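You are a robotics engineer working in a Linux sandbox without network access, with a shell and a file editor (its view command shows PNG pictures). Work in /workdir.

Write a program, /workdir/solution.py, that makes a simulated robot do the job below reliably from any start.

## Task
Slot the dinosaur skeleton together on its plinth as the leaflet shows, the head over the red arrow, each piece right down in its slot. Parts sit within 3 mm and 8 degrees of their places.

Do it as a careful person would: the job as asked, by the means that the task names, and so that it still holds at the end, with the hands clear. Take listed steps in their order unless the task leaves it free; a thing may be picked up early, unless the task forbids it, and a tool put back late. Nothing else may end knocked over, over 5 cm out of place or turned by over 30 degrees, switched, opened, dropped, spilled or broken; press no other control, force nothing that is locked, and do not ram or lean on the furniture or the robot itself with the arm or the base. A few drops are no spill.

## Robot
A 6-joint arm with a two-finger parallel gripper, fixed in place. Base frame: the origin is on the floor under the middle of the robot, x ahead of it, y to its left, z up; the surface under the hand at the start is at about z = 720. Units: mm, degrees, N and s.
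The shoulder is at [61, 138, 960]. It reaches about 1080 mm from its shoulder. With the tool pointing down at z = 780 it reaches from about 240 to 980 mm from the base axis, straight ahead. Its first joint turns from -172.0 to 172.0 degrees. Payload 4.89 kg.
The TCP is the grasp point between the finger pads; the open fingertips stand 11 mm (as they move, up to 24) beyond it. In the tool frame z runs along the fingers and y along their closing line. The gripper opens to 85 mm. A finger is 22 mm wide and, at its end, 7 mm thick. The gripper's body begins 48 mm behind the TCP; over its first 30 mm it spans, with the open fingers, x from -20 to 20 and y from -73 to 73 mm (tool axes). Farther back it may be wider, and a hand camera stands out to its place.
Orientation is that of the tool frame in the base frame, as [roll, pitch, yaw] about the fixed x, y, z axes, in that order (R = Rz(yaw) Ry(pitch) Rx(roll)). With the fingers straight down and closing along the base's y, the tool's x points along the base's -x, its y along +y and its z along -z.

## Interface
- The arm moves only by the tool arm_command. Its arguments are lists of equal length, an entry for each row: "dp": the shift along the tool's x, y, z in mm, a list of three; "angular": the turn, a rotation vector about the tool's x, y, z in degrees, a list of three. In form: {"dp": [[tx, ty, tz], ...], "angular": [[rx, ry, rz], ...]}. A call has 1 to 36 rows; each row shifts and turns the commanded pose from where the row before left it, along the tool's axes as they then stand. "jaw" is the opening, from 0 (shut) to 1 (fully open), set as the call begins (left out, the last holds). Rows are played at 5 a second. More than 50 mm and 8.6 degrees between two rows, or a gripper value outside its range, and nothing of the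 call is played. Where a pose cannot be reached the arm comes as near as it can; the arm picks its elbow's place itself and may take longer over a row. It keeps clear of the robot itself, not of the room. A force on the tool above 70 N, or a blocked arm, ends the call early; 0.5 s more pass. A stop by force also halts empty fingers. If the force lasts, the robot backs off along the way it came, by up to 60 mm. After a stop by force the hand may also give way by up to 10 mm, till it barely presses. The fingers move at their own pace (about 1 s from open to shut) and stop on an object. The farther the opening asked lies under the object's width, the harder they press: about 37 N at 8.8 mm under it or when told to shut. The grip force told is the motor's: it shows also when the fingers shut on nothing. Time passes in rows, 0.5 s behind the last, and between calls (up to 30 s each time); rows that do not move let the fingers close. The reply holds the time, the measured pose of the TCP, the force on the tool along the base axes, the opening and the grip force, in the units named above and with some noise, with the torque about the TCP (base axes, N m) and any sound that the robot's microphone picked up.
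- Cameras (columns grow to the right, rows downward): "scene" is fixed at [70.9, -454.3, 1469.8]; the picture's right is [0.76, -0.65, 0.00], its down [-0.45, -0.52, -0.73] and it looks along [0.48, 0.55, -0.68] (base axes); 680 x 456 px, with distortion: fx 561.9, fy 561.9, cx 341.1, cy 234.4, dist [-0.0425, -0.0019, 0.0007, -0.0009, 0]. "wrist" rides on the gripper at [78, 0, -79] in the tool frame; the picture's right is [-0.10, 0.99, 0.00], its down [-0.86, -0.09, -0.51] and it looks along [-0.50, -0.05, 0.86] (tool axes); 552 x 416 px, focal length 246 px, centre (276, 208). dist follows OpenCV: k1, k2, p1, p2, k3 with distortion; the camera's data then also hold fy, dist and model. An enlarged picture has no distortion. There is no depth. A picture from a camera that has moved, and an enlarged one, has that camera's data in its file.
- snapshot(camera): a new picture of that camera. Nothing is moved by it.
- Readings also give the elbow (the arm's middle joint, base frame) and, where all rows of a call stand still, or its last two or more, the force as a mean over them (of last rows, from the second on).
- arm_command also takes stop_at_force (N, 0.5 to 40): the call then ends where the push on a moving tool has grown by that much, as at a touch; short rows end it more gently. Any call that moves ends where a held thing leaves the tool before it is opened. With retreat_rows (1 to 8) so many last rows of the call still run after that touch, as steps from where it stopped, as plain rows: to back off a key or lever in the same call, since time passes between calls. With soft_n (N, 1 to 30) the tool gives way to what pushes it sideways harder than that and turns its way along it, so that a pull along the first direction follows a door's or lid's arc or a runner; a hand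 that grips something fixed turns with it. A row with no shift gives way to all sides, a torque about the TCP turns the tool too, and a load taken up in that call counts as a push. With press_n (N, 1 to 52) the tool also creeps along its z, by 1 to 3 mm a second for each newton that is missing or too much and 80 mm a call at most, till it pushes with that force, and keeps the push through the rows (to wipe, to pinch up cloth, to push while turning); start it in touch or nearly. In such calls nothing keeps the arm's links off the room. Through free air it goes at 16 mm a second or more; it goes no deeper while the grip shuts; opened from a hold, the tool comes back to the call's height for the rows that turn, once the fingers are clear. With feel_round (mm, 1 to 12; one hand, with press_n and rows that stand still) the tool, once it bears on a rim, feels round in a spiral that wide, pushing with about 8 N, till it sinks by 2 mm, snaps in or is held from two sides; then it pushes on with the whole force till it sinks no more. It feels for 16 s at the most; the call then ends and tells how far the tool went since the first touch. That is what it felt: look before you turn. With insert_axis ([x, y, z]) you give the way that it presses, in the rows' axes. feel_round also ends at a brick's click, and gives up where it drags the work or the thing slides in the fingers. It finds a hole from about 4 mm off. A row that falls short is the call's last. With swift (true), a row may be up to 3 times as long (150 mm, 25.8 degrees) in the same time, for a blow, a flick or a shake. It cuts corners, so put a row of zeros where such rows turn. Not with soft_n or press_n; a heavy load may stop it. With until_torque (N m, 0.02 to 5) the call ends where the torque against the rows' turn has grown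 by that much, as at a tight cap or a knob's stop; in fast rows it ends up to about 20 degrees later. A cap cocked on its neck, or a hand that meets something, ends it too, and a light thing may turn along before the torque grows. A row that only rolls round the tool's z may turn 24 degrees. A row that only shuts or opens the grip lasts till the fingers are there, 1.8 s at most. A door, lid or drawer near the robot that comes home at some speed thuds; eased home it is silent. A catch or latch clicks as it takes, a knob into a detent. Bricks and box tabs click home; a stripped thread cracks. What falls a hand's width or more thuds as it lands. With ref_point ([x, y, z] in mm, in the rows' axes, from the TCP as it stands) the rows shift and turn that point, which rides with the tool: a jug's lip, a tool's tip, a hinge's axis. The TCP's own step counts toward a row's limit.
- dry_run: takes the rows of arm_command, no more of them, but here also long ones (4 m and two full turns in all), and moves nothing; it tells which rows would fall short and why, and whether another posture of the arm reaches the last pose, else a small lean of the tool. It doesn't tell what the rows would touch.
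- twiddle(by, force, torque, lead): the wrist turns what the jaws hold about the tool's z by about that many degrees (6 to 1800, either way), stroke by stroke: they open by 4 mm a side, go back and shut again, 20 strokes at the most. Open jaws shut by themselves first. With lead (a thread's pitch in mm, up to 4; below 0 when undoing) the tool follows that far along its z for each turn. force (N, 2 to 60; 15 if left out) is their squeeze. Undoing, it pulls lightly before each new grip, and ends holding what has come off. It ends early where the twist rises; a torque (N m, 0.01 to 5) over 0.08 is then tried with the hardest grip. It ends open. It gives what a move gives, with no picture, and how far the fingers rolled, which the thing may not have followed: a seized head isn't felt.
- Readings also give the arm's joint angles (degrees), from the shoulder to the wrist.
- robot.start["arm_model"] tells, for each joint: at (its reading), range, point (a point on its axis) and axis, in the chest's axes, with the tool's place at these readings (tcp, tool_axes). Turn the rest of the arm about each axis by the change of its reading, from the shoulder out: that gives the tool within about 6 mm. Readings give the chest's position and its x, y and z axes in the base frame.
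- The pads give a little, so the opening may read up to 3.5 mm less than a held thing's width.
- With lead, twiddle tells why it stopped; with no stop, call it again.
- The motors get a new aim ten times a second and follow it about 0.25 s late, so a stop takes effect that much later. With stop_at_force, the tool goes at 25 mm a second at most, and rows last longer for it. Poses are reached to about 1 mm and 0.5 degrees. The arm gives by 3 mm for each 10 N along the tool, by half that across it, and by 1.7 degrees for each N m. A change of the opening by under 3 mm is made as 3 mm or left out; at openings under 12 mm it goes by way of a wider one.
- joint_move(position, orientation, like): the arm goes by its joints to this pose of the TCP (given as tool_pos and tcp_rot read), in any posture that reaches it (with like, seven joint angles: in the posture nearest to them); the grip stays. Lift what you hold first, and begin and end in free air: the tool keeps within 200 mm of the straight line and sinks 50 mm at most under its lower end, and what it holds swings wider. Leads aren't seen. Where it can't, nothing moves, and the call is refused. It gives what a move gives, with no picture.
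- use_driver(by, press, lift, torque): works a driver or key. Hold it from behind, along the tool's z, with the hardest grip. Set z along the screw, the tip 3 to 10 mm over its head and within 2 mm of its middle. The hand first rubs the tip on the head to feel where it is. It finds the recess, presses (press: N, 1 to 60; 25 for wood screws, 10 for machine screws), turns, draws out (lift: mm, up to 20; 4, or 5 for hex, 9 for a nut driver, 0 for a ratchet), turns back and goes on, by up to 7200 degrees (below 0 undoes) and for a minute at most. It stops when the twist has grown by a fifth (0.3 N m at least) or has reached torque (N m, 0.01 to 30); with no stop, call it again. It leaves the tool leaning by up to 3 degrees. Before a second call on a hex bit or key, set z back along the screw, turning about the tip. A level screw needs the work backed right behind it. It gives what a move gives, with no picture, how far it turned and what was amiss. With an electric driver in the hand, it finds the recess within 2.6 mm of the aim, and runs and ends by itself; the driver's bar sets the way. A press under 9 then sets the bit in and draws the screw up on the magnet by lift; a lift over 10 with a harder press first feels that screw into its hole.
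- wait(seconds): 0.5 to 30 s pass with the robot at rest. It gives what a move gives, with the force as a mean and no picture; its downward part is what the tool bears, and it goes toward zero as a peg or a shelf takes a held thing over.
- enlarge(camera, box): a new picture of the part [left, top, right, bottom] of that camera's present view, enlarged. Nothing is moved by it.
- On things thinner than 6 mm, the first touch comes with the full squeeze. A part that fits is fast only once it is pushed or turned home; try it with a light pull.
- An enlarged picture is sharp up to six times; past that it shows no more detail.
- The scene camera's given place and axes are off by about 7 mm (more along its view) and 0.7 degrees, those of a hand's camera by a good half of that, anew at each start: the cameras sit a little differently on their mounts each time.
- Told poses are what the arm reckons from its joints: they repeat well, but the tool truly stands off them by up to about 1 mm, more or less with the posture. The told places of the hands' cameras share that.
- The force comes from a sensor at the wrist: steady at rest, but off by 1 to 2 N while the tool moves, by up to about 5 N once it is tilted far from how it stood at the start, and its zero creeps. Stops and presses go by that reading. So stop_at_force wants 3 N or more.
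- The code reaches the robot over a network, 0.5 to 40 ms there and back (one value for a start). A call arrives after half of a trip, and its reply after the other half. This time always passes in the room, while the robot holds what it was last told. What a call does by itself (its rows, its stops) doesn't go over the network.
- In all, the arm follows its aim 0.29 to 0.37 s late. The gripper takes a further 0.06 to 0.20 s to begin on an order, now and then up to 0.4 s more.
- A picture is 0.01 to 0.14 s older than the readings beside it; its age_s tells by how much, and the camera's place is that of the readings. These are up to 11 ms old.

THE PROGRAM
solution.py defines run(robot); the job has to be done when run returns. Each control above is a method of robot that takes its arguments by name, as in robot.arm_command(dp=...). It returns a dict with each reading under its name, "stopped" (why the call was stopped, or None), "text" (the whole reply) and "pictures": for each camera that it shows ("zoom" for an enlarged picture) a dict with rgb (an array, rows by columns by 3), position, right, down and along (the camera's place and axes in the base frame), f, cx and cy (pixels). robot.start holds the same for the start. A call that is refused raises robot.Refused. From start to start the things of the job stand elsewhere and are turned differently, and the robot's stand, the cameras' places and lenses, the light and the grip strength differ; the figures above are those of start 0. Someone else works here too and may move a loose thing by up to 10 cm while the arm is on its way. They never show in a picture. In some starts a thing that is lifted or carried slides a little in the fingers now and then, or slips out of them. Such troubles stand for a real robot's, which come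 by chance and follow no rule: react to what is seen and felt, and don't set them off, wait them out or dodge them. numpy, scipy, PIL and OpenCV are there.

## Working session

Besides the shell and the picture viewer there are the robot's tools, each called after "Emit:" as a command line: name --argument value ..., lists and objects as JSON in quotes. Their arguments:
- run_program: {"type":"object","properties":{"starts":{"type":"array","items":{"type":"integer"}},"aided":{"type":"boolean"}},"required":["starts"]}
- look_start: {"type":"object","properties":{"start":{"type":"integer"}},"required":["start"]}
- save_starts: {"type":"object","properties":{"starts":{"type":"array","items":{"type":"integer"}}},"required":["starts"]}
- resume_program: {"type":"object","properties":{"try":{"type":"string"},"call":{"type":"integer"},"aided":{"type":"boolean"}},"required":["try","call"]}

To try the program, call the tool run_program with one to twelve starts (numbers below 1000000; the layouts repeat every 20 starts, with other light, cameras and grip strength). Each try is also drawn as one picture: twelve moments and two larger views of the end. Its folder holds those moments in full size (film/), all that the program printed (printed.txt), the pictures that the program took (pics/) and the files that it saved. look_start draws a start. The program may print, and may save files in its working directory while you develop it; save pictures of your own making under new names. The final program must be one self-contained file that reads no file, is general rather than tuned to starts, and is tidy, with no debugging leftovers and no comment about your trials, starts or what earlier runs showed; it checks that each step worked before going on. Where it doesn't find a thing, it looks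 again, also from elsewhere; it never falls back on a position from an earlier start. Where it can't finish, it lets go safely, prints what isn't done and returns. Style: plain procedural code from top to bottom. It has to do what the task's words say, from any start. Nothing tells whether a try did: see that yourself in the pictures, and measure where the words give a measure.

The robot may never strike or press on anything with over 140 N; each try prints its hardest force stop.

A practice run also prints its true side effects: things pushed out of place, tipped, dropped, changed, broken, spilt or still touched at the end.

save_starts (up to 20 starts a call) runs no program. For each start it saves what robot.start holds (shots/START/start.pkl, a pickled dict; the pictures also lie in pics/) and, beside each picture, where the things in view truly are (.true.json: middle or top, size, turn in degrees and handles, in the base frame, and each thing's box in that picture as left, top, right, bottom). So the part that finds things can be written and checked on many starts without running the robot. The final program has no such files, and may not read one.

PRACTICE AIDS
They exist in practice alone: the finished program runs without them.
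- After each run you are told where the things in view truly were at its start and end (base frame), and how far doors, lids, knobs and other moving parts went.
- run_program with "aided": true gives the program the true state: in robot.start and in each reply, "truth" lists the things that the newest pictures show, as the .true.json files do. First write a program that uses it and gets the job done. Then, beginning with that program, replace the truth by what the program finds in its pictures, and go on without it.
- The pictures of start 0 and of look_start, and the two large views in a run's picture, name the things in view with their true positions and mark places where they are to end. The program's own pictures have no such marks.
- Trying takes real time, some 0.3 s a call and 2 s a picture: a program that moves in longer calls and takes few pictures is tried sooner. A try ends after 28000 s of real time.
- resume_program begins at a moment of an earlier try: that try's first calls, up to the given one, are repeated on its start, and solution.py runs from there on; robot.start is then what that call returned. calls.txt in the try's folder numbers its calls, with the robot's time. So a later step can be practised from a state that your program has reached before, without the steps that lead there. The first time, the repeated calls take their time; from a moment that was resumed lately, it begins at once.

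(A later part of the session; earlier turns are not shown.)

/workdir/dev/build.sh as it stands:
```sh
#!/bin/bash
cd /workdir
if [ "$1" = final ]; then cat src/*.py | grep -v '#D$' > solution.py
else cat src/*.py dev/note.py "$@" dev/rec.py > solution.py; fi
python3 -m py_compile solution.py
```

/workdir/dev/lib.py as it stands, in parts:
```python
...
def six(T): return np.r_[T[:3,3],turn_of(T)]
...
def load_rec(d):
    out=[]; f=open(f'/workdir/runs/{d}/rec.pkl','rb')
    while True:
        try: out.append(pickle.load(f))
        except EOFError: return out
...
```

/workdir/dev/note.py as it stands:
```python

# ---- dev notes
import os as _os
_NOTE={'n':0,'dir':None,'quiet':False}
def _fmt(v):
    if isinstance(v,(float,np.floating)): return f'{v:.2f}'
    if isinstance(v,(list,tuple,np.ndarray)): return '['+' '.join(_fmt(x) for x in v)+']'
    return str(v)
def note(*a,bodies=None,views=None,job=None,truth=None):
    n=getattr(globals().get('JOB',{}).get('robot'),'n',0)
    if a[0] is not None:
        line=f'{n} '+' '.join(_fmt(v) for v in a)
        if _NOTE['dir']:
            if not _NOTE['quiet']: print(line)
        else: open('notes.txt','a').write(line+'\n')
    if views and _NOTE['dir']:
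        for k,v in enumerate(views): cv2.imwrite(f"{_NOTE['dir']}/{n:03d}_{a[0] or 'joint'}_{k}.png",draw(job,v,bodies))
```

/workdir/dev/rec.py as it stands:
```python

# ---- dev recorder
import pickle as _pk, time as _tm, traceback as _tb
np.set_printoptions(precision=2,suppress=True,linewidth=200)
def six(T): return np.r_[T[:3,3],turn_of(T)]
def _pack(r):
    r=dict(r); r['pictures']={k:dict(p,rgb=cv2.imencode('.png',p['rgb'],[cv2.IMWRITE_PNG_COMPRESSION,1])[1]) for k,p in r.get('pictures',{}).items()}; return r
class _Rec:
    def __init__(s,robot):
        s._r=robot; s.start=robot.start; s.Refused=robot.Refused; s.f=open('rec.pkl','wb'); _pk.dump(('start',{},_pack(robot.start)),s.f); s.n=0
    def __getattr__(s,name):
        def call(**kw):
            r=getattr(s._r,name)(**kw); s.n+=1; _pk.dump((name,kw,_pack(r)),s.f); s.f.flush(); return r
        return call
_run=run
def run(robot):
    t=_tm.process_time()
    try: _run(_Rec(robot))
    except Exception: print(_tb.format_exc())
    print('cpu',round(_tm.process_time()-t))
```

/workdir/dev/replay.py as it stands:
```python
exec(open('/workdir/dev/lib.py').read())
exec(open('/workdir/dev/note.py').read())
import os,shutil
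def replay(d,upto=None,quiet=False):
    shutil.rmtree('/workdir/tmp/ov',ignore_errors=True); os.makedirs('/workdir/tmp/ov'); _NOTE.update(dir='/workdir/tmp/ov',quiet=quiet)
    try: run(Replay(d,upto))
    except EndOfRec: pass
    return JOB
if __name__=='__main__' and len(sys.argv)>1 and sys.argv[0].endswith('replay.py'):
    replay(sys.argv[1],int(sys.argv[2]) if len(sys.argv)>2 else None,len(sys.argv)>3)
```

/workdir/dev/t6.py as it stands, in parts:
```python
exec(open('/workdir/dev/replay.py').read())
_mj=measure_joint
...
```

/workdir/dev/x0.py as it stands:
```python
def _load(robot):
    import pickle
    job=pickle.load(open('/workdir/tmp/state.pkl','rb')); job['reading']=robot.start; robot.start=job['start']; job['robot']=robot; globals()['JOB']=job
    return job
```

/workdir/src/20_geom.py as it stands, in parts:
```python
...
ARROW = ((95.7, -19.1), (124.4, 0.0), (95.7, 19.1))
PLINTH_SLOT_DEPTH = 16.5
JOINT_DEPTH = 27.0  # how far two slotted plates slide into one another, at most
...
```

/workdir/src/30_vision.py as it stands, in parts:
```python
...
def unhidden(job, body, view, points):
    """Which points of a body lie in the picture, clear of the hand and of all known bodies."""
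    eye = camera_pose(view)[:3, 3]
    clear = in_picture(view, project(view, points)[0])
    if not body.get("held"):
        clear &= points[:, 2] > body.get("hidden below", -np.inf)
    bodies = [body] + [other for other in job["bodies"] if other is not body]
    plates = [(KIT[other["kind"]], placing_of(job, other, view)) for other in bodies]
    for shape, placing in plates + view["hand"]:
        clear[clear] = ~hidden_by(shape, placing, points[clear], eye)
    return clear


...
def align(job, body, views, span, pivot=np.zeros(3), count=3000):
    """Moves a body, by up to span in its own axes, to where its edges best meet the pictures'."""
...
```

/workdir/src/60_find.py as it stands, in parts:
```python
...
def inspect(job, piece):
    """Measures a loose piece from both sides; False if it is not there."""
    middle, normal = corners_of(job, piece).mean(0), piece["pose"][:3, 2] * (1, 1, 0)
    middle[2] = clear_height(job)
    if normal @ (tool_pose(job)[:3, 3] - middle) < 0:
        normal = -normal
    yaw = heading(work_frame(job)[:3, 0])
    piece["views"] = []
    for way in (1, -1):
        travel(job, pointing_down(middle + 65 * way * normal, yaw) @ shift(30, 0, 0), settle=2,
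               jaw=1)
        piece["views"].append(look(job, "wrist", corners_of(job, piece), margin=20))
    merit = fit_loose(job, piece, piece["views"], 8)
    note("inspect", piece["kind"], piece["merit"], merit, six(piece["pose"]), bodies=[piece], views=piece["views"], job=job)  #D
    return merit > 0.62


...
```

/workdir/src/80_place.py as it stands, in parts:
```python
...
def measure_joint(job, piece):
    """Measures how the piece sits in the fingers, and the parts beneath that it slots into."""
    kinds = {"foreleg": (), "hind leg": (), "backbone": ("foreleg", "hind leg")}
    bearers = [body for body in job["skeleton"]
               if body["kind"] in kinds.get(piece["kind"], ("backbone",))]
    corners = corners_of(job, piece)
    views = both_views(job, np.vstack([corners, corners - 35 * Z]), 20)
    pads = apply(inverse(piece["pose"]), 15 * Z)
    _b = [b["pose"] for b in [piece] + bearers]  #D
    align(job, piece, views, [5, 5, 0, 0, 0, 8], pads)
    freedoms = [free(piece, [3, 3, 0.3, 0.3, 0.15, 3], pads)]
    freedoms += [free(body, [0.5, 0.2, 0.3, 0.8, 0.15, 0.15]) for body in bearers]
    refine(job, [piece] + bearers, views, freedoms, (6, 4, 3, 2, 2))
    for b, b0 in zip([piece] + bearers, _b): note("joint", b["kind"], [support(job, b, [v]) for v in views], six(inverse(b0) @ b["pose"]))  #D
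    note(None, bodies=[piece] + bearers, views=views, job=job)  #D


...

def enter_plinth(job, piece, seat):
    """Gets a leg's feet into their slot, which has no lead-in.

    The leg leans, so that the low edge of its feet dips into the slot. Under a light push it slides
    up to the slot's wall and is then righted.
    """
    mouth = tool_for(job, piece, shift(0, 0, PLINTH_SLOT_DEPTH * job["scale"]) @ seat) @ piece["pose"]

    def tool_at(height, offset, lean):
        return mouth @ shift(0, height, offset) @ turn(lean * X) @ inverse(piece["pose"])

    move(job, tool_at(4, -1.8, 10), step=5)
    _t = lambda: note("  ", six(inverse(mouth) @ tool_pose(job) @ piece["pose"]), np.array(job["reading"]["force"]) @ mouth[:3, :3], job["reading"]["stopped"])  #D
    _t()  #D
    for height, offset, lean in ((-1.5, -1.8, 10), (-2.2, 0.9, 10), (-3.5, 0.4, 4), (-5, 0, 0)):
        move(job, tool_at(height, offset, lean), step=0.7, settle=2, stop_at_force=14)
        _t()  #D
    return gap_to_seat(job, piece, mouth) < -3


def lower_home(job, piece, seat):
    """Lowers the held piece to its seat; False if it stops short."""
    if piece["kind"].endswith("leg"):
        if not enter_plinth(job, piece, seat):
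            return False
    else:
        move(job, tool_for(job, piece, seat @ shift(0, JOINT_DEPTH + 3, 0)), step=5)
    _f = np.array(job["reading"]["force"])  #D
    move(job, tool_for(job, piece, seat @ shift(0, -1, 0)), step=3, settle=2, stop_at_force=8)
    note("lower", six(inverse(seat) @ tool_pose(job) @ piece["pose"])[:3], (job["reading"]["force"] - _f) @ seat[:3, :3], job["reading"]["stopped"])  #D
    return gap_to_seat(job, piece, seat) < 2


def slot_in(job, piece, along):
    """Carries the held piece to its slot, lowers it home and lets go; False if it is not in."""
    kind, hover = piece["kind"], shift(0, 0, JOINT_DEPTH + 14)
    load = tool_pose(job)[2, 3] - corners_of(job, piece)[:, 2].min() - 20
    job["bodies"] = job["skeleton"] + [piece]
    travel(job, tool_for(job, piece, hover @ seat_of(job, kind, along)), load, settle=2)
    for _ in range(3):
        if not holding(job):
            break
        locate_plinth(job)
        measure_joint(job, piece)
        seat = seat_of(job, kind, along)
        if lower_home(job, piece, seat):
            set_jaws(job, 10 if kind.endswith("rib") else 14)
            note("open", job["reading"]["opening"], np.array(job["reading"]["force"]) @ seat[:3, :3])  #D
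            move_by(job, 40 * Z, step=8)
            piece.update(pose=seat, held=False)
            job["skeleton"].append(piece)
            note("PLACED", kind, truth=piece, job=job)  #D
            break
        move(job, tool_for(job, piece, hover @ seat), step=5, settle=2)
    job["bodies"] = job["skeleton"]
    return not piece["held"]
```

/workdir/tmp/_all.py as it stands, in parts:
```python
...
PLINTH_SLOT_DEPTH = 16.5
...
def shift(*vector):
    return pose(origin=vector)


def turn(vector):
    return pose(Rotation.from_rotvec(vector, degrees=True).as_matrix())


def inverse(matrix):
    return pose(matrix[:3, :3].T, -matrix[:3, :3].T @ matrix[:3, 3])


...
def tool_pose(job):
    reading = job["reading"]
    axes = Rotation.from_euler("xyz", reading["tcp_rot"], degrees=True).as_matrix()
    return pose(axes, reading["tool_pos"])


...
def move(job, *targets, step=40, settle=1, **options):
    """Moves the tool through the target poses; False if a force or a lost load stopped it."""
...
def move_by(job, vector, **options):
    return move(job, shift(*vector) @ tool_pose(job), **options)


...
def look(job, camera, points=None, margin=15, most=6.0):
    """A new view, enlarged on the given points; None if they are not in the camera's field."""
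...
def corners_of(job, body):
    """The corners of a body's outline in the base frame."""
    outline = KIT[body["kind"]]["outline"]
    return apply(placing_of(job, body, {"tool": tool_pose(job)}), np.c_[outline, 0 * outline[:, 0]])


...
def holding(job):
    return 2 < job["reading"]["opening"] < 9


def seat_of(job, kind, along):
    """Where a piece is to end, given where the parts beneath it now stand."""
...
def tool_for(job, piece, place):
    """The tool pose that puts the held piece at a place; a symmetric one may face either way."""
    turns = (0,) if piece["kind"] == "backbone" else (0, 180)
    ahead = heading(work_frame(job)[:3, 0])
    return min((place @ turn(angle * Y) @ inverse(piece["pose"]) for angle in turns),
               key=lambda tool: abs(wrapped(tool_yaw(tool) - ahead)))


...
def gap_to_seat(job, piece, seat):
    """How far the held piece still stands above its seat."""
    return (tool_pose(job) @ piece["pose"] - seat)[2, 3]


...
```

Emit:
resume_program --try "010_start5" --call 64 --aided true

```text
start 5: the program ran to its end; ended at 353 s after 100 calls; force stops 0; side effects: dino fore is still touched; picture: runs/012_start5/film.png
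truly, at the start (base frame, mm): hind leg piece middle [564.0, 99.0, 782.0], turned 87.0 degrees; foreleg piece middle [541.0, -311.0, 782.0], turned 87.0 degrees; backbone middle [713.0, -65.0, 758.0], turned 98.0 degrees; small rib middle [570.0, 200.0, 762.0], turned 87.0 degrees; medium rib middle [538.0, -379.0, 768.0], turned 87.0 degrees; large rib middle [568.0, 166.0, 773.0], turned 87.0 degrees; large rib middle [511.0, -450.0, 772.0], turned 93.0 degrees; medium rib middle [574.0, 267.0, 768.0], turned 87.0 degrees; small rib middle [543.0, -278.0, 762.0], turned 87.0 degrees; tail bone middle [566.0, 133.0, 748.0], turned 87.0 degrees; tail bone middle [572.0, 234.0, 748.0], turned 87.0 degrees; tail bone middle [536.0, -413.0, 748.0], turned 87.0 degrees; neck frill middle [676.0, -394.0, 763.0], turned 87.0 degrees; horn piece middle [538.0, -345.0, 755.0], turned 87.0 degrees; dinosaur plinth middle [603.0, -92.0, 734.0], turned -93.0 degrees; black work board middle [598.0, -92.0, 728.0], turned -93.0 degrees
truly, at the end (base frame, mm): hind leg piece middle [564.0, 99.0, 782.0], turned 87.0 degrees; foreleg piece middle [672.0, -232.0, 823.0], turned 93.0 degrees; backbone middle [748.0, -59.0, 736.0], turned 97.0 degrees; small rib middle [570.0, 200.0, 762.0], turned 87.0 degrees; medium rib middle [538.0, -379.0, 768.0], turned 87.0 degrees; large rib middle [568.0, 166.0, 773.0], turned 87.0 degrees; large rib middle [511.0, -450.0, 772.0], turned 93.0 degrees; medium rib middle [574.0, 267.0, 768.0], turned 87.0 degrees; small rib middle [543.0, -278.0, 762.0], turned 87.0 degrees; tail bone middle [566.0, 133.0, 748.0], turned 87.0 degrees; tail bone middle [572.0, 234.0, 748.0], turned 87.0 degrees; tail bone middle [536.0, -413.0, 748.0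], turned 87.0 degrees; neck frill middle [676.0, -394.0, 763.0], turned 87.0 degrees; horn piece middle [538.0, -345.0, 755.0], turned 87.0 degrees; dinosaur plinth middle [668.0, -152.0, 766.0], turned -88.0 degrees; black work board middle [599.0, -92.0, 728.0], turned -93.0 degrees
cpu 10
```

```bash
cd /workdir && d=$(ls -d runs/* | tail -1); cat $d/notes.txt | cut -c1-330
```

```text
0 feel 0 0 0
1    [-0.00 2.23 0.49 -0.18 -0.05 0.22] [0.28 0.10 -0.42] 93.60 None
2    [-0.65 -13.18 0.47 -0.09 -0.05 -0.28] [0.42 1.30 0.28] 98.10 stopped in row 10: it sank and bears again, or is held from two sides; the commanded pose is now the measured one
6 plinth [0.20 0.19] [3.40 5.11 0.08 0.00 0.00 0.36]
8 joint foreleg [0.62 0.56] [-0.52 -0.28 0.77 -0.32 0.10 -0.22]
8 feel 0.80 0.80 0.50
9    [0.33 1.04 0.97 0.09 0.48 -0.20] [0.40 -4.50 0.18] 105.00 None
10    [-1.19 -13.46 -0.44 0.19 -1.12 0.00] [2.13 4.99 2.51] 124.10 None
14 plinth [0.11 0.22] [3.77 5.79 0.03 -0.00 -0.00 1.03]
16 joint foreleg [0.52 0.54] [-2.26 1.69 0.10 -0.10 -0.08 -0.34]
16 feel -0.80 -0.80 -0.50
17    [0.10 1.06 -1.38 0.29 -0.32 0.46] [-0.22 -4.00 -0.30] 131.20 None
18    [-0.40 -11.93 -2.64 0.59 0.08 0.16] [-1.90 3.40 -0.24] 149.90 None
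22 plinth [0.23 0.18] [4.33 6.14 -0.06 0.00 -0.00 0.38]
24 joint foreleg [0.51 0.56] [-1.15 1.00 -0.38 0.11 -0.05 -0.67]
24 feel 0 0.80 -0.80
25    [0.35 1.49 0.16 0.31 -0.55 -0.10] [-0.00 -3.80 0.10] 156.80 None
26    [0.14 -10.70 -0.34 0.40 2.35 -0.41] [-3.67 4.31 1.09] 175.50 None
30 plinth [0.22 0.16] [3.70 5.86 0.06 0.00 -0.00 0.62]
32 joint foreleg [0.54 0.57] [0.24 -0.28 0.20 -0.02 -0.01 -0.11]
32 lean 0 0 0
33    [-0.36 1.57 -1.17 9.59 -0.40 -0.08] [-0.00 -3.50 0.30] 182.60 None
35    [0.38 -11.16 -2.31 0.59 0.22 -0.11] [-0.26 0.10 3.00] 194.00 None
39 plinth [0.22 0.18] [3.99 5.85 -0.06 0.00 -0.00 0.77]
41 joint foreleg [0.50 0.59] [-0.42 0.59 -0.06 0.06 0.01 -0.09]
41 lean 0.80 0.80 0.50
42    [0.55 1.32 -1.10 10.05 0.48 -0.04] [-0.01 -3.30 0.60] 201.40 None
44    [1.00 -10.03 -1.44 0.55 0.26 -0.10] [-0.20 0.10 2.90] 212.80 None
48 plinth [0.13 0.21] [4.10 4.81 0.03 0.00 -0.00 1.78]
50 joint foreleg [0.37 0.56] [-0.16 0.14 0.03 -0.08 -0.05 0.02]
50 lean -0.80 -0.80 -0.50
51    [-1.64 11.30 -3.11 9.67 -0.80 0.68] [-12.93 21.33 -7.68] 219.90 None
53    [0.55 4.05 2.87 0.28 -0.37 -0.28] [-0.18 0.40 2.70] 234.50 None
57 plinth [0.24 0.17] [9.58 5.48 -0.02 0.00 -0.00 0.28]
59 joint foreleg [0.54 0.64] [1.32 -1.03 0.29 -0.16 0.04 0.23]
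59 lean 0 0.80 -0.80
60    [-0.00 9.20 -1.94 10.02 -0.89 0.53] [-8.54 15.12 -6.49] 241.30 None
62    [0.92 3.51 4.94 0.02 -1.01 -0.05] [1.31 0.19 2.55] 255.20 None
66 plinth [0.22 0.12] [3.37 4.16 -0.12 0.00 0.00 0.39]
68 joint foreleg [0.53 0.71] [0.71 -0.32 -0.28 -0.03 -0.04 0.38]
68 leanfeel 0 0 0
69    [-0.10 4.77 -1.92 3.90 0.21 0.32] [-3.25 4.31 -3.44] 261.40 None
70    [-1.59 2.10 -5.29 3.20 -0.91 -0.15] [-4.94 3.60 3.20] 278.30 None
74 plinth [0.30 0.28] [10.13 6.21 0.10 -0.00 -0.00 -2.05]
76 joint foreleg [0.51 0.61] [3.81 -0.13 0.49 -0.16 0.07 2.54]
76 leanfeel 0.80 0.80 0.50
77    [1.72 5.36 -1.49 3.93 0.36 0.15] [0.84 5.50 -4.39] 284.70 None
78    [-1.34 0.89 2.93 1.73 4.66 2.21] [-1.18 3.90 -1.60] 301.60 None
82 plinth [0.14 0.24] [10.02 6.91 0.14 0.00 -0.00 1.26]
84 joint foreleg [0.59 0.74] [3.09 -1.21 -0.10 0.14 0.08 2.03]
84 leanfeel -0.80 -0.80 -0.50
85    [-1.38 3.99 -2.13 3.96 -0.46 0.01] [-2.63 3.41 -2.27] 308.20 None
86    [-2.42 2.56 -8.34 3.65 -4.53 0.24] [0.89 -3.20 0.12] 325.10 None
90 plinth [0.07 0.18] [4.11 6.80 -0.03 0.00 0.00 0.97]
92 joint foreleg [0.60 0.70] [1.76 -0.39 0.29 -0.21 0.01 1.16]
92 leanfeel 0 0.80 -0.80
93    [-1.42 4.27 -0.34 4.05 -0.73 -0.22] [-2.10 3.51 -2.09] 332.00 None
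94    [-1.24 4.21 -4.11 3.16 -3.26 -0.76] [-5.54 5.91 0.95] 348.90 None
98 plinth [0.27 0.13] [9.92 2.20 0.14 0.00 -0.00 -1.07]
100 joint foreleg [0.57 0.70] [-0.70 0.24 0.18 -0.09 -0.06 -0.43]
```

```bash
cd /workdir && python3 - <<'EOF'
exec(open('/workdir/dev/lib.py').read())
r=load_rec('012_start5')
for k in (2,3): print(r[k][2]['text'])
print(r[2][2].keys())
EOF
cat > dev/x1.py <<'EOF'
def run(robot):
    job=_load(robot)
    piece=job['piece']
    seat=seat_of(job,'foreleg',77)
    mouth = tool_for(job, piece, shift(0, 0, PLINTH_SLOT_DEPTH * job["scale"]) @ seat) @ piece["pose"]
    def tool_at(height, offset, lean): return mouth @ shift(0, height, offset) @ turn(lean * X) @ inverse(piece["pose"])
    def t():
        note("  ", six(inverse(mouth) @ tool_pose(job) @ piece["pose"]), np.array(job["reading"]["force"]) @ mouth[:3, :3], job['reading']['time_s'],job["reading"]["stopped"],[l for l in job['reading']['text'].split('\n') if 'sound' in l or 'click' in l])
    move(job,tool_at(1.5,-1.8,10),step=5); t()
    move(job,tool_at(1.5,-1.7,10),tool_at(1.5,-1.6,10),tool_at(1.5,-1.5,10),tool_at(1.5,3,10),step=0.6,press_n=4,settle=0); t()
    h=gap_to_seat(job,piece,mouth)
    move(job,tool_at(h-2,0,0),step=0.6); t()
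    for k in range(22):
        move_by(job,-1.2*Z,settle=3); t()
        if job['reading']['force'][2]>50: break
    look(job,'scene',corners_of(job,piece),10)
    look(job,'scene')
EOF
dev/build.sh dev/x0.py dev/x1.py
```

```text
time_s: 98.1
tool_pos: [598.7, -171.8, 837.8]
tcp_rot: [-180.0, -0.3, 176.9]
force: [0.4, -0.3, 1.3]
mean force: [-0.74, 0.34, 5.67]
wrist_torque: [0.03, -0.08, 0.02]
opening: 6.1
gripper_force: 42.7
joint angles: [-31.3, 23.1, 0.0, 110.6, 133.4, 90.2, -28.2]
elbow: [205.9, -80.8, 1350.9]
joints allow a turn about the tool's z of: [200.0, -140.0]
the tool went since the first touch: [0.1, -0.1, -12.4]
chest position: [-0.1, -0.1, 959.9]
chest axes: [[1.0, 0.0, 0.0], [0.0, 1.0, 0.0], [0.0, 0.0, 1.0]]
stopped in row 10: it sank and bears again, or is held from two sides; the commanded pose is now the measured one
time_s: 101.0
tool_pos: [599.3, -172.1, 875.5]
tcp_rot: [-179.8, -0.6, 176.9]
force: [0.2, 0.1, -4.7]
wrist_torque: [-0.34, 0.05, 0.0]
opening: 6.1
gripper_force: 42.4
joint angles: [-31.2, 19.7, 0.0, 108.3, 127.6, 90.4, -28.1]
elbow: [186.0, -68.0, 1360.0]
joints allow a turn about the tool's z of: [200.0, -140.0]
chest position: [-0.0, -0.1, 959.9]
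chest axes: [[1.0, 0.0, -0.0001], [0.0, 1.0, 0.0], [0.0001, 0.0, 1.0]]
dict_keys(['stopped', 'text', 'time_s', 'tool_pos', 'tcp_rot', 'force', 'mean force', 'wrist_torque', 'opening', 'gripper_force', 'joint angles', 'elbow', "joints allow a turn about the tool's z of", 'the tool went since the first touch', 'chest position', 'chest axes', 'stopped in row 10', 'truth', 'pictures'])
```

Emit:
resume_program --try "010_start5" --call 64 --aided true

```text
start 5: the program ran to its end; ended at 138 s after 27 calls; force stops 0; side effects: dino fore is still touched; picture: runs/013_start5/film.png
truly, at the start (base frame, mm): hind leg piece middle [564.0, 99.0, 782.0], turned 87.0 degrees; foreleg piece middle [541.0, -311.0, 782.0], turned 87.0 degrees; backbone middle [713.0, -65.0, 758.0], turned 98.0 degrees; small rib middle [570.0, 200.0, 762.0], turned 87.0 degrees; medium rib middle [538.0, -379.0, 768.0], turned 87.0 degrees; large rib middle [568.0, 166.0, 773.0], turned 87.0 degrees; large rib middle [511.0, -450.0, 772.0], turned 93.0 degrees; medium rib middle [574.0, 267.0, 768.0], turned 87.0 degrees; small rib middle [543.0, -278.0, 762.0], turned 87.0 degrees; tail bone middle [566.0, 133.0, 748.0], turned 87.0 degrees; tail bone middle [572.0, 234.0, 748.0], turned 87.0 degrees; tail bone middle [536.0, -413.0, 748.0], turned 87.0 degrees; neck frill middle [676.0, -394.0, 763.0], turned 87.0 degrees; horn piece middle [538.0, -345.0, 755.0], turned 87.0 degrees; dinosaur plinth middle [603.0, -92.0, 734.0], turned -93.0 degrees; black work board middle [598.0, -92.0, 728.0], turned -93.0 degrees
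truly, at the end (base frame, mm): hind leg piece middle [564.0, 99.0, 782.0], turned 87.0 degrees; foreleg piece middle [601.0, -172.0, 785.0], turned 87.0 degrees; backbone middle [713.0, -65.0, 758.0], turned 98.0 degrees; small rib middle [570.0, 200.0, 762.0], turned 87.0 degrees; medium rib middle [538.0, -379.0, 768.0], turned 87.0 degrees; large rib middle [568.0, 166.0, 773.0], turned 87.0 degrees; medium rib middle [574.0, 267.0, 768.0], turned 87.0 degrees; small rib middle [543.0, -278.0, 762.0], turned 87.0 degrees; tail bone middle [566.0, 133.0, 748.0], turned 87.0 degrees; tail bone middle [572.0, 234.0, 748.0], turned 87.0 degrees; tail bone middle [536.0, -413.0, 748.0], turned 87.0 degrees; neck frill middle [676.0, -394.0, 763.0], turned 87.0 degrees; horn piece middle [538.0, -345.0, 755.0], turned 87.0 degrees; dinosaur plinth middle [604.0, -93.0, 734.0], turned -93.0 degrees; black work board middle [599.0, -92.0, 728.0], turned -93.0 degrees; leaflet middle [912.0, -165.0, 848.0], turned -81.0 degrees
cpu 0
```

```bash
cd /workdir && d=$(ls -d runs/* | tail -1); cat $d/notes.txt | cut -c1-330
```

```text
1    [-0.51 1.80 -1.50 9.92 -0.05 0.21] [0.21 1.00 0.19] 93.80 None []
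2    [-0.48 -0.70 1.34 10.51 -0.12 -0.49] [-0.33 3.80 -2.48] 96.90 None []
3    [0.65 -3.58 0.81 -0.19 -0.05 -0.08] [-2.40 0.20 0.03] 104.80 None []
4    [0.53 -3.78 0.73 -0.18 -0.05 0.02] [-1.41 3.00 -0.32] 106.30 None []
5    [0.31 -4.48 0.75 -0.18 -0.05 0.12] [-1.29 3.40 0.08] 107.80 None []
6    [0.40 -5.88 0.60 -0.38 -0.05 0.02] [-1.94 4.60 0.91] 109.30 None []
7    [0.29 -6.28 0.53 -0.28 -0.05 0.12] [-1.36 4.60 0.58] 110.80 None []
8    [0.20 -7.68 0.55 -0.18 -0.05 0.12] [-0.90 4.90 -0.04] 112.30 None []
9    [0.28 -9.08 0.12 -0.28 -0.05 0.02] [-1.76 5.00 0.60] 113.80 None []
10    [0.48 -9.98 0.52 -0.28 -0.05 0.12] [-0.77 5.30 0.35] 115.30 None []
11    [0.42 -11.48 0.64 -0.08 -0.05 0.02] [-1.33 5.30 -0.62] 116.80 None []
12    [0.40 -13.28 0.74 -0.18 -0.05 0.12] [-1.19 5.30 0.07] 118.30 None []
13    [0.60 -13.28 0.72 -0.18 -0.05 0.12] [-0.89 8.30 -0.04] 119.80 None []
14    [0.61 -13.38 0.71 -0.18 -0.05 0.02] [-0.89 10.60 -0.04] 121.30 None []
15    [0.53 -13.38 0.81 -0.19 -0.05 -0.08] [-1.50 13.30 -0.40] 122.80 None []
16    [0.72 -13.38 0.81 -0.18 -0.05 0.02] [-2.32 15.50 -0.75] 124.20 None []
17    [0.71 -13.08 0.71 -0.18 -0.05 0.02] [-2.92 18.01 -0.92] 125.70 None []
18    [0.72 -13.18 0.81 -0.18 -0.05 0.02] [-3.33 20.51 -1.09] 127.20 None []
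19    [1.01 -13.18 0.90 -0.18 -0.05 0.12] [-4.43 25.01 -1.23] 128.70 None []
20    [1.12 -13.18 1.10 -0.18 -0.05 0.12] [-5.15 27.41 -1.58] 130.20 None []
21    [1.57 -13.18 0.98 -0.28 -0.05 0.32] [-4.12 29.21 -1.24] 131.70 None []
22    [1.69 -13.18 1.08 -0.18 -0.05 0.32] [-6.34 32.31 -1.61] 133.20 None []
23    [2.14 -13.27 0.96 -0.28 -0.05 0.52] [-4.91 34.11 -1.19] 134.70 None []
24    [2.53 -13.67 1.05 -0.28 -0.05 0.62] [-4.99 35.51 -0.78] 136.20 None []
25    [2.73 -16.37 1.04 -0.28 -0.05 0.62] [-3.39 32.91 -0.77] 137.70 None []
```

```bash
cd /workdir && python3 - <<'EOF'
s=open('src/20_geom.py').read()
s=s.replace("PLINTH_SLOT_DEPTH = 16.5","PLINTH_SLOT_DEPTH = 13.4")
open('src/20_geom.py','w').write(s)
s=open('src/60_find.py').read()
s=s.replace("return merit > 0.62","return merit > 0.5")
open('src/60_find.py','w').write(s)
s=open('src/80_place.py').read()
a=s.index('def enter_plinth'); b=s.index('def slot_in')
s=s[:a]+'''def enter_plinth(job, piece, seat):
    """Gets a leg's feet into their slot, which has no lead-in; False if they stay on its rim.

    The leg leans, so that the low edge of its feet dips into the slot. Under a light push it slides
    up to the slot's wall and is then righted.
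    """
    mouth = shift(0, 0, PLINTH_SLOT_DEPTH * job["scale"]) @ seat
    mouth = tool_for(job, piece, mouth) @ piece["pose"]

    def tool_at(offset, lean):
        return mouth @ shift(0, 1.5, offset) @ turn(lean * X) @ inverse(piece["pose"])

    move(job, tool_at(-1.8, 10), step=5)
    _t = lambda: note("  ", six(inverse(mouth) @ tool_pose(job) @ piece["pose"]), np.array(job["reading"]["force"]) @ mouth[:3, :3], job["reading"]["stopped"])  #D
    _t()  #D
    move(job, *[tool_at(-1.8, 10)] * 4, tool_at(4, 10), *[tool_at(4 - 0.35 * k, 10 - k) for k in range(11)],
         step=0.7, press_n=4.5) if False else None
    rows = [(-1.8, 10)] * 4 + [(offset, 10) for offset in np.linspace(-1.2, 4, 9)]
    rows += list(zip(np.linspace(4, 0.5, 11), np.linspace(10, 0, 11)))
    move(job, *[tool_at(*row) for row in rows], settle=3, press_n=4.5)
    _t()  #D
    return gap_to_seat(job, piece, mouth) < -1.5


def push_home(job, piece, seat):
    """Pushes the held piece straight down until it bears on its seat; False if it stops short."""
    free_air = job["reading"]["force"][2]
    _f = np.array(job["reading"]["force"])  #D
    for _ in range(8):
        gap = gap_to_seat(job, piece, seat)
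        stroke = max(gap, 0) + 1.2
        went_on = move_by(job, -stroke * seat[:3, 1], step=3, settle=2, stop_at_force=18)
        left = gap_to_seat(job, piece, seat)
        note("  push", six(inverse(seat) @ tool_pose(job) @ piece["pose"])[:3], (job["reading"]["force"] - _f) @ seat[:3, :3], job["reading"]["stopped"])  #D
        bears = left < 1.5 and gap - left < stroke - 0.7 and stroke < 8
        if bears or left < -1.2 or not went_on or job["reading"]["force"][2] - free_air > 24:
            break
    return left < 1.5 and holding(job)


def lower_home(job, piece, seat):
    """Brings the held piece into its slot and down to its seat; False if it stops short."""
    if piece["kind"].endswith("leg"):
        return enter_plinth(job, piece, seat) and push_home(job, piece, seat)
    move(job, tool_for(job, piece, seat @ shift(0, JOINT_DEPTH + 3, 0)), step=5)
    return push_home(job, piece, seat)


'''+s[b:]
s=s.replace('''    move(job, *[tool_at(-1.8, 10)] * 4, tool_at(4, 10), *[tool_at(4 - 0.35 * k, 10 - k) for k in range(11)],
         step=0.7, press_n=4.5) if False else None
''','')
open('src/80_place.py','w').write(s)
EOF
dev/build.sh
```

```text
(no output)
```

Emit:
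run_program --starts '[5]' --aided true

```text
start 5: the program ran to its end; ended at 102 s after 59 calls; force stops 0; side effects: dino fore is still touched; picture: runs/014_start5/film.png
truly, at the start (base frame, mm): hind leg piece middle [564.0, 99.0, 782.0], turned 87.0 degrees; foreleg piece middle [541.0, -311.0, 782.0], turned 87.0 degrees; backbone middle [713.0, -65.0, 758.0], turned 98.0 degrees; small rib middle [570.0, 200.0, 762.0], turned 87.0 degrees; medium rib middle [538.0, -379.0, 768.0], turned 87.0 degrees; large rib middle [568.0, 166.0, 773.0], turned 87.0 degrees; large rib middle [511.0, -450.0, 772.0], turned 93.0 degrees; medium rib middle [574.0, 267.0, 768.0], turned 87.0 degrees; small rib middle [543.0, -278.0, 762.0], turned 87.0 degrees; tail bone middle [566.0, 133.0, 748.0], turned 87.0 degrees; tail bone middle [572.0, 234.0, 748.0], turned 87.0 degrees; tail bone middle [536.0, -413.0, 748.0], turned 87.0 degrees; neck frill middle [676.0, -394.0, 763.0], turned 87.0 degrees; horn piece middle [538.0, -345.0, 755.0], turned 87.0 degrees; dinosaur plinth middle [603.0, -92.0, 734.0], turned -93.0 degrees; black work board middle [598.0, -92.0, 728.0], turned -93.0 degrees
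truly, at the end (base frame, mm): hind leg piece middle [564.0, 99.0, 782.0], turned 87.0 degrees; foreleg piece middle [595.0, -171.0, 829.0], turned 87.0 degrees; backbone middle [713.0, -65.0, 758.0], turned 98.0 degrees; small rib middle [570.0, 200.0, 762.0], turned 87.0 degrees; medium rib middle [538.0, -379.0, 768.0], turned 87.0 degrees; large rib middle [568.0, 166.0, 773.0], turned 87.0 degrees; large rib middle [511.0, -450.0, 772.0], turned 93.0 degrees; medium rib middle [574.0, 267.0, 768.0], turned 87.0 degrees; small rib middle [543.0, -278.0, 762.0], turned 87.0 degrees; tail bone middle [566.0, 133.0, 748.0], turned 87.0 degrees; tail bone middle [572.0, 234.0, 748.0], turned 87.0 degrees; tail bone middle [536.0, -413.0, 748.0], turned 87.0 degrees; neck frill middle [676.0, -394.0, 763.0], turned 87.0 degrees; horn piece middle [538.0, -345.0, 755.0], turned 87.0 degrees; dinosaur plinth middle [602.0, -93.0, 734.0], turned -94.0 degrees; black work board middle [598.0, -92.0, 728.0], turned -93.0 degrees
Not done: foreleg
cpu 10
```

```bash
cd /workdir && d=$(ls -d runs/* | tail -1); cat $d/notes.txt | cut -c1-200
```

```text
32 scale 1.03 False [603.65 -92.44 734.95 0.01 -0.12 -93.15]
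36 inspect foreleg 0.90 0.64 [541.25 -311.81 728.38 89.86 -2.35 -2.66]
38 pregrasp 0.72 [541.32 -311.85 728.29 89.90 -2.27 -2.56]
40 grip 6.10 42.60 [-0.20 0.30 0.50] [-0.01 0.05 0.42 0.10 0.00 0.22]
43 plinth [0.98] [0.53 -0.17 -0.21 0.00 -0.00 -0.02]
44 joint foreleg [0.87] [3.37 1.21 0.50 -0.03 0.10 0.08]
45    [0.10 2.06 -1.47 9.84 0.20 0.11] [0.13 1.70 0.50] None
46    [-0.00 1.40 0.62 -0.06 -0.23 -0.19] [0.40 4.00 -0.12] None
48 plinth [0.98] [-0.28 0.37 0.19 0.00 -0.00 0.01]
49 joint foreleg [0.91] [1.25 -3.80 -0.46 0.11 -0.00 -0.94]
50    [0.96 1.91 -3.25 10.25 0.25 0.07] [-0.16 1.10 0.71] None
51    [-0.96 -1.99 1.09 -0.25 0.05 -0.14] [-0.77 3.00 0.45] None
52   push [0.64 11.10 1.14] [0.29 -1.60 -0.22] stopped in row 5: the force on the tool changed by as much as was asked; the commanded pose now lies on the row's line, as far along as the tool got
54 plinth [0.98] [0.14 -0.31 -0.06 0.00 -0.00 0.01]
55 joint foreleg [0.93] [-2.53 0.42 0.25 -0.09 0.05 0.38]
56    [0.22 0.80 -2.26 10.15 -0.08 0.08] [0.22 1.10 0.29] None
57    [-0.56 -2.64 0.51 -0.24 0.09 -0.26] [0.64 3.80 0.57] None
58   push [2.74 9.34 0.49] [1.56 -3.80 -0.59] stopped in row 6: the force on the tool changed by as much as was asked; the commanded pose now lies on the row's line, as far along as the tool got
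```

```bash
cd /workdir && python3 - <<'EOF'
s=open('src/30_vision.py').read()
s=s.replace('''    bodies = [body] + [other for other in job["bodies"] if other is not body]
''','''    bodies = [body] + [other for other in job["bodies"]
                       if other is not body and not other["kind"] == body["kind"] == "plinth"]
''')
open('src/30_vision.py','w').write(s)
s=open('src/80_place.py').read()
s=s.replace('''    align(job, piece, views, [5, 5, 0, 0, 0, 8], pads)
''','''    align(job, piece, views[1:], [5, 5, 0, 0, 0, 8], pads)
''')
open('src/80_place.py','w').write(s)
EOF
dev/build.sh
```

```text
(no output)
```

Emit:
run_program --starts '[5]' --aided true

```text
start 5: the program ran to its end; ended at 177 s after 103 calls; force stops 0; side effects: dino spine is still touched; picture: runs/015_start5/film.png
truly, at the start (base frame, mm): hind leg piece middle [564.0, 99.0, 782.0], turned 87.0 degrees; foreleg piece middle [541.0, -311.0, 782.0], turned 87.0 degrees; backbone middle [713.0, -65.0, 758.0], turned 98.0 degrees; small rib middle [570.0, 200.0, 762.0], turned 87.0 degrees; medium rib middle [538.0, -379.0, 768.0], turned 87.0 degrees; large rib middle [568.0, 166.0, 773.0], turned 87.0 degrees; large rib middle [511.0, -450.0, 772.0], turned 93.0 degrees; medium rib middle [574.0, 267.0, 768.0], turned 87.0 degrees; small rib middle [543.0, -278.0, 762.0], turned 87.0 degrees; tail bone middle [566.0, 133.0, 748.0], turned 87.0 degrees; tail bone middle [572.0, 234.0, 748.0], turned 87.0 degrees; tail bone middle [536.0, -413.0, 748.0], turned 87.0 degrees; neck frill middle [676.0, -394.0, 763.0], turned 87.0 degrees; horn piece middle [538.0, -345.0, 755.0], turned 87.0 degrees; dinosaur plinth middle [603.0, -92.0, 734.0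], turned -93.0 degrees; black work board middle [598.0, -92.0, 728.0], turned -93.0 degrees
truly, at the end (base frame, mm): hind leg piece middle [611.0, -22.0, 796.0], turned 89.0 degrees; foreleg piece middle [609.0, -184.0, 819.0], turned 89.0 degrees; backbone middle [610.0, -99.0, 871.0], turned -91.0 degrees; small rib middle [570.0, 200.0, 762.0], turned 87.0 degrees; medium rib middle [538.0, -379.0, 768.0], turned 87.0 degrees; large rib middle [568.0, 166.0, 773.0], turned 87.0 degrees; medium rib middle [574.0, 267.0, 768.0], turned 87.0 degrees; small rib middle [543.0, -278.0, 762.0], turned 87.0 degrees; tail bone middle [566.0, 133.0, 748.0], turned 87.0 degrees; tail bone middle [572.0, 234.0, 748.0], turned 87.0 degrees; tail bone middle [536.0, -413.0, 748.0], turned 87.0 degrees; horn piece middle [538.0, -345.0, 755.0], turned 87.0 degrees; dinosaur plinth middle [610.0, -107.0, 757.0], turned -91.0 degrees; black work board middle [598.0, -92.0, 728.0], turned -93.0 degrees; leaflet middle [912.0, -165.0, 848.0], turned -81.0 degrees; grey work board middle [598.0, -92.0, 536.0], turned -93.0 degrees
Not done: backbone
cpu 25
```

```bash
cd /workdir && d=$(ls -d runs/* | tail -1); cat $d/notes.txt | cut -c1-130
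```

```text
32 scale 1.03 True [603.65 -92.38 734.94 0.02 -0.11 -93.12]
36 inspect foreleg 0.66 0.60 [541.55 -311.68 728.14 3.54 125.85 125.65]
38 pregrasp 0.74 [541.57 -311.69 728.12 3.52 125.86 125.70]
40 grip 6.10 42.60 [0.20 -0.40 0.60] [-0.12 0.39 -0.34 -0.10 0.10 0.02]
44 plinth [0.98 0.95] [0.39 -0.12 -0.11 0.00 -0.00 -0.01]
46 joint foreleg [0.84 0.66] [0.20 1.48 -0.05 -0.09 0.01 -0.20]
47    [-0.16 2.47 -1.59 9.95 0.06 -0.08] [-0.30 -0.30 -0.08] None
48    [0.31 -4.57 -0.27 -0.15 0.04 0.02] [-0.66 2.70 0.73] None
49   push [-0.30 1.20 0.46] [-1.71 6.10 -0.30] None
50   push [-0.12 1.20 0.46] [-2.62 11.00 -0.65] None
51 open 14.10 [-0.21 0.80 -0.19]
52 PLACED foreleg
56 inspect hind leg 0.76 0.69 [564.15 98.84 728.10 89.98 -2.30 -2.71]
58 pregrasp 0.80 [564.13 98.89 728.11 90.03 -2.28 -2.76]
60 grip 6.10 42.80 [0.00 -0.40 1.00] [0.19 0.39 0.65 0.30 -0.20 -0.11]
64 plinth [0.97 0.79] [-0.65 0.49 0.03 0.00 0.00 0.05]
66 joint hind leg [0.80 0.74] [0.01 0.88 -0.01 -0.02 -0.03 0.24]
67    [0.14 1.03 -1.52 10.03 0.21 0.24] [-0.08 0.70 0.31] None
68    [-0.14 -3.07 0.10 -0.17 -0.16 -0.15] [-0.95 4.20 0.76] None
69   push [-0.54 1.10 0.03] [-1.27 4.30 -1.33] None
70   push [-0.45 1.10 -0.18] [-4.61 12.11 -0.34] None
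71 open 14.10 [0.38 0.80 -0.32]
72 PLACED hind leg
76 inspect backbone 0.78 0.90 [713.02 -60.07 754.66 64.99 75.32 75.47]
78 pregrasp 0.98 [712.87 -60.07 754.93 64.95 75.24 75.57]
80 grip 6.10 42.80 [0.80 -0.30 0.90] [-0.31 -0.43 0.48 0.20 -0.10 0.31]
84 plinth [0.95 0.91] [0.46 -0.35 0.05 -0.00 0.00 -0.05]
86 joint backbone [0.85 0.72] [0.44 -0.98 0.05 0.21 0.05 0.19]
86 joint foreleg [0.85 0.95] [-0.15 -0.03 -0.05 0.37 0.01 -0.09]
86 joint hind leg [0.80 0.91] [0.40 -0.01 0.23 -0.19 -0.07 -0.05]
88   push [0.37 6.63 0.12] [0.30 1.40 -0.02] stopped in row 12: the force on the tool changed by as much as was asked; the command
91 plinth [0.43 0.31] [4.87 7.63 0.12 -0.00 -0.00 2.51]
93 joint backbone [0.82 0.77] [-0.40 -0.67 -0.34 0.01 0.06 -2.77]
93 joint foreleg [0.27 0.29] [-0.48 -0.05 0.52 0.02 -0.04 -0.04]
93 joint hind leg [0.06 0.42] [-0.33 -0.04 -0.01 -0.41 0.08 0.01]
95   push [1.79 10.79 0.21] [0.61 1.80 0.79] stopped in row 11: the force on the tool changed by as much as was asked; the command
98 plinth [0.98 0.88] [7.36 -1.05 0.03 0.00 0.00 -0.12]
100 joint backbone [0.87 0.70] [-0.46 1.47 0.03 0.11 0.02 0.08]
100 joint foreleg [0.81 0.95] [0.42 0.05 -0.35 -1.54 0.02 -0.08]
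100 joint hind leg [0.59 0.94] [0.41 0.07 0.27 1.67 -0.06 -0.06]
102   push [0.33 6.67 -0.24] [0.01 1.30 0.50] stopped in row 13: the force on the tool changed by as much as was asked; the comman
```

```bash
cd /workdir && cat > dev/state.py <<'EOF'
exec(open('/workdir/dev/replay.py').read())
job=replay(sys.argv[1],int(sys.argv[2]),True)
st={k:job[k] for k in job if k not in('robot','survey','reading')}
for b in job['bodies']: b.pop('views',None)
st['piece']=job['bodies'][-1]; st['start']=job['robot'].start
pickle.dump(st,open('/workdir/tmp/state.pkl','wb'))
EOF
python3 dev/state.py 015_start5 87
cat > dev/x1.py <<'EOF'
def run(robot):
    job=_load(robot)
    piece=job['piece']
    seat=seat_of(job,'backbone',0)
    def t():
        note("  ", six(inverse(seat) @ tool_pose(job) @ piece["pose"]), np.array(job["reading"]["force"]) @ seat[:3, :3],np.array(job["reading"]["wrist_torque"]) @ seat[:3, :3],job["reading"]["stopped"],[l for l in job['reading']['text'].split('\n') if 'sound' in l or 'click' in l])
    for k in range(22):
        move_by(job,-2*Z,settle=3); t()
        if job['reading']['force'][2]>50: break
    look(job,'scene',corners_of(job,piece),10)
    look(job,'scene')
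EOF
dev/build.sh dev/x0.py dev/x1.py
```

```text
(no output)
```

Emit:
resume_program --try "015_start5" --call 87 --aided true

```text
start 5: the program ran to its end; ended at 189 s after 24 calls; force stops 0; side effects: dino spine is still touched; picture: runs/016_start5/film.png
truly, at the start (base frame, mm): hind leg piece middle [564.0, 99.0, 782.0], turned 87.0 degrees; foreleg piece middle [541.0, -311.0, 782.0], turned 87.0 degrees; backbone middle [713.0, -65.0, 758.0], turned 98.0 degrees; small rib middle [570.0, 200.0, 762.0], turned 87.0 degrees; medium rib middle [538.0, -379.0, 768.0], turned 87.0 degrees; large rib middle [568.0, 166.0, 773.0], turned 87.0 degrees; large rib middle [511.0, -450.0, 772.0], turned 93.0 degrees; medium rib middle [574.0, 267.0, 768.0], turned 87.0 degrees; small rib middle [543.0, -278.0, 762.0], turned 87.0 degrees; tail bone middle [566.0, 133.0, 748.0], turned 87.0 degrees; tail bone middle [572.0, 234.0, 748.0], turned 87.0 degrees; tail bone middle [536.0, -413.0, 748.0], turned 87.0 degrees; neck frill middle [676.0, -394.0, 763.0], turned 87.0 degrees; horn piece middle [538.0, -345.0, 755.0], turned 87.0 degrees; dinosaur plinth middle [603.0, -92.0, 734.0], turned -93.0 degrees; black work board middle [598.0, -92.0, 728.0], turned -93.0 degrees
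truly, at the end (base frame, mm): hind leg piece middle [608.0, -14.0, 785.0], turned 87.0 degrees; foreleg piece middle [599.0, -172.0, 785.0], turned 87.0 degrees; backbone middle [604.0, -88.0, 829.0], turned -93.0 degrees; small rib middle [570.0, 200.0, 762.0], turned 87.0 degrees; large rib middle [568.0, 166.0, 773.0], turned 87.0 degrees; medium rib middle [574.0, 267.0, 768.0], turned 87.0 degrees; tail bone middle [566.0, 133.0, 748.0], turned 87.0 degrees; tail bone middle [572.0, 234.0, 748.0], turned 87.0 degrees; neck frill middle [676.0, -394.0, 763.0], turned 87.0 degrees; dinosaur plinth middle [604.0, -93.0, 734.0], turned -93.0 degrees; black work board middle [598.0, -92.0, 728.0], turned -93.0 degrees; leaflet middle [912.0, -165.0, 848.0], turned -81.0 degrees; grey work board middle [598.0, -92.0, 536.0], turned -93.0 degrees
cpu 0
```

```bash
cd /workdir && d=$(ls -d runs/* | tail -1); cat $d/notes.txt | cut -c1-330; cp $(ls $d/pics/*zoom.png | tail -1) tmp/m.png
```

```text
1    [-0.21 28.29 0.35 0.21 -0.05 0.32] [0.19 0.20 -0.11] [-0.01 0.02 -0.05] None []
2    [-0.22 26.19 0.25 0.21 -0.05 0.32] [0.41 0.10 0.08] [0.03 0.05 -0.08] None []
3    [-0.14 23.79 -0.15 0.21 -0.05 0.32] [0.18 0.40 -0.31] [-0.04 0.04 -0.06] None []
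4    [-0.23 22.79 0.05 0.21 -0.05 0.32] [-0.02 0.30 -0.40] [-0.06 0.04 -0.03] None []
5    [-0.07 21.00 -0.02 -0.09 0.25 -0.08] [0.04 0.40 -1.10] [0.07 -0.10 -0.00] None []
6    [-0.38 19.05 -0.11 -0.09 0.25 -0.28] [0.17 3.30 -0.61] [-0.05 0.02 -0.29] None []
7    [-0.59 17.95 -0.20 -0.09 0.25 -0.28] [0.58 3.70 -0.43] [-0.03 0.03 -0.37] None []
8    [0.45 15.50 0.16 0.01 0.15 -0.08] [0.83 2.60 -1.25] [0.04 -0.05 -0.21] None []
9    [1.11 13.22 0.27 -0.19 0.25 0.22] [1.99 3.00 -0.31] [-0.01 0.03 -0.04] None []
10    [0.17 11.25 0.42 -0.19 0.25 0.12] [1.47 2.80 -0.59] [-0.03 0.04 -0.13] None []
11    [0.26 9.25 0.32 -0.19 0.25 0.12] [1.94 4.00 -1.01] [-0.04 -0.01 -0.14] None []
12    [-0.24 6.75 0.35 -0.19 0.25 0.12] [-0.84 1.60 -0.65] [-0.05 0.01 -0.10] None []
13    [-0.85 5.20 0.38 -0.19 0.25 -0.08] [-2.24 3.20 -0.67] [-0.03 0.02 -0.20] None []
14    [-1.37 3.75 0.17 -0.19 0.15 -0.28] [-3.57 4.40 0.71] [-0.02 0.00 -0.29] None []
15    [-0.34 1.64 0.30 -0.09 0.25 0.12] [-2.72 3.60 -0.34] [-0.01 0.04 -0.03] None []
16    [-0.61 -0.43 0.01 -0.09 0.25 0.02] [-2.71 4.60 -0.14] [-0.03 0.00 -0.15] None []
17    [-0.64 -0.56 0.16 0.01 0.25 0.12] [-3.65 8.10 -0.79] [0.03 0.01 -0.10] None []
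18    [-0.70 -0.68 -0.04 0.01 0.25 0.22] [-2.11 13.20 1.62] [-0.02 0.11 -0.25] None []
19    [-0.60 -0.78 -0.10 0.11 0.25 0.22] [-4.03 17.80 1.33] [0.02 0.05 -0.24] None []
20    [-0.51 -0.78 -0.20 0.11 0.25 0.22] [-4.78 22.50 2.18] [0.00 0.08 -0.17] None []
21    [0.68 -0.68 -0.47 0.11 0.25 0.22] [-1.41 28.00 3.39] [-0.04 0.03 -0.23] None []
22    [0.67 -0.68 -0.63 0.21 0.25 0.22] [-1.74 31.70 4.51] [-0.06 0.03 -0.09] None []
```

View /workdir/tmp/m.png

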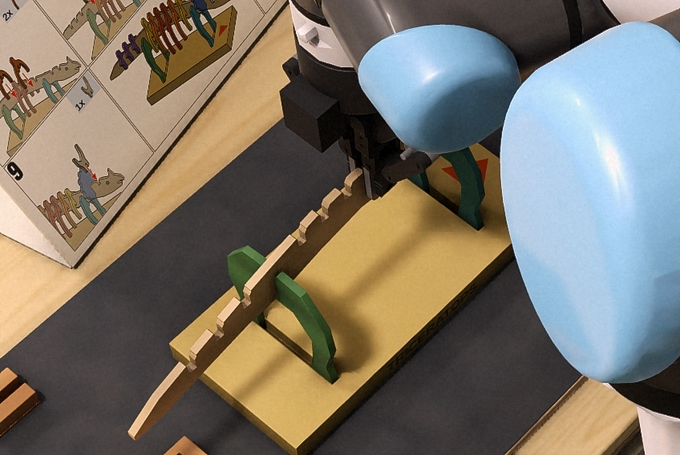

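```bash
cd /workdir && python3 - <<'EOF'
s=open('src/20_geom.py').read()
s=s.replace("PLINTH_SLOT_DEPTH = 13.4","PLINTH_SLOT_DEPTH = 13.2")
open('src/20_geom.py','w').write(s)
s=open('src/80_place.py').read()
s=s.replace("step=3, settle=2, stop_at_force=18)","step=1.2, settle=2, stop_at_force=22)")
s=s.replace('''            break
        move(job, tool_for(job, piece, hover @ seat), step=5, settle=2)''','''            break
        if gap_to_seat(job, piece, seat) < (8 if kind.endswith("leg") else 18):
            break
        move(job, tool_for(job, piece, hover @ seat), step=5, settle=2)''')
s=s.replace("left < 1.5","left < 2")
open('src/80_place.py','w').write(s)
EOF
dev/build.sh
```

```text
(no output)
```

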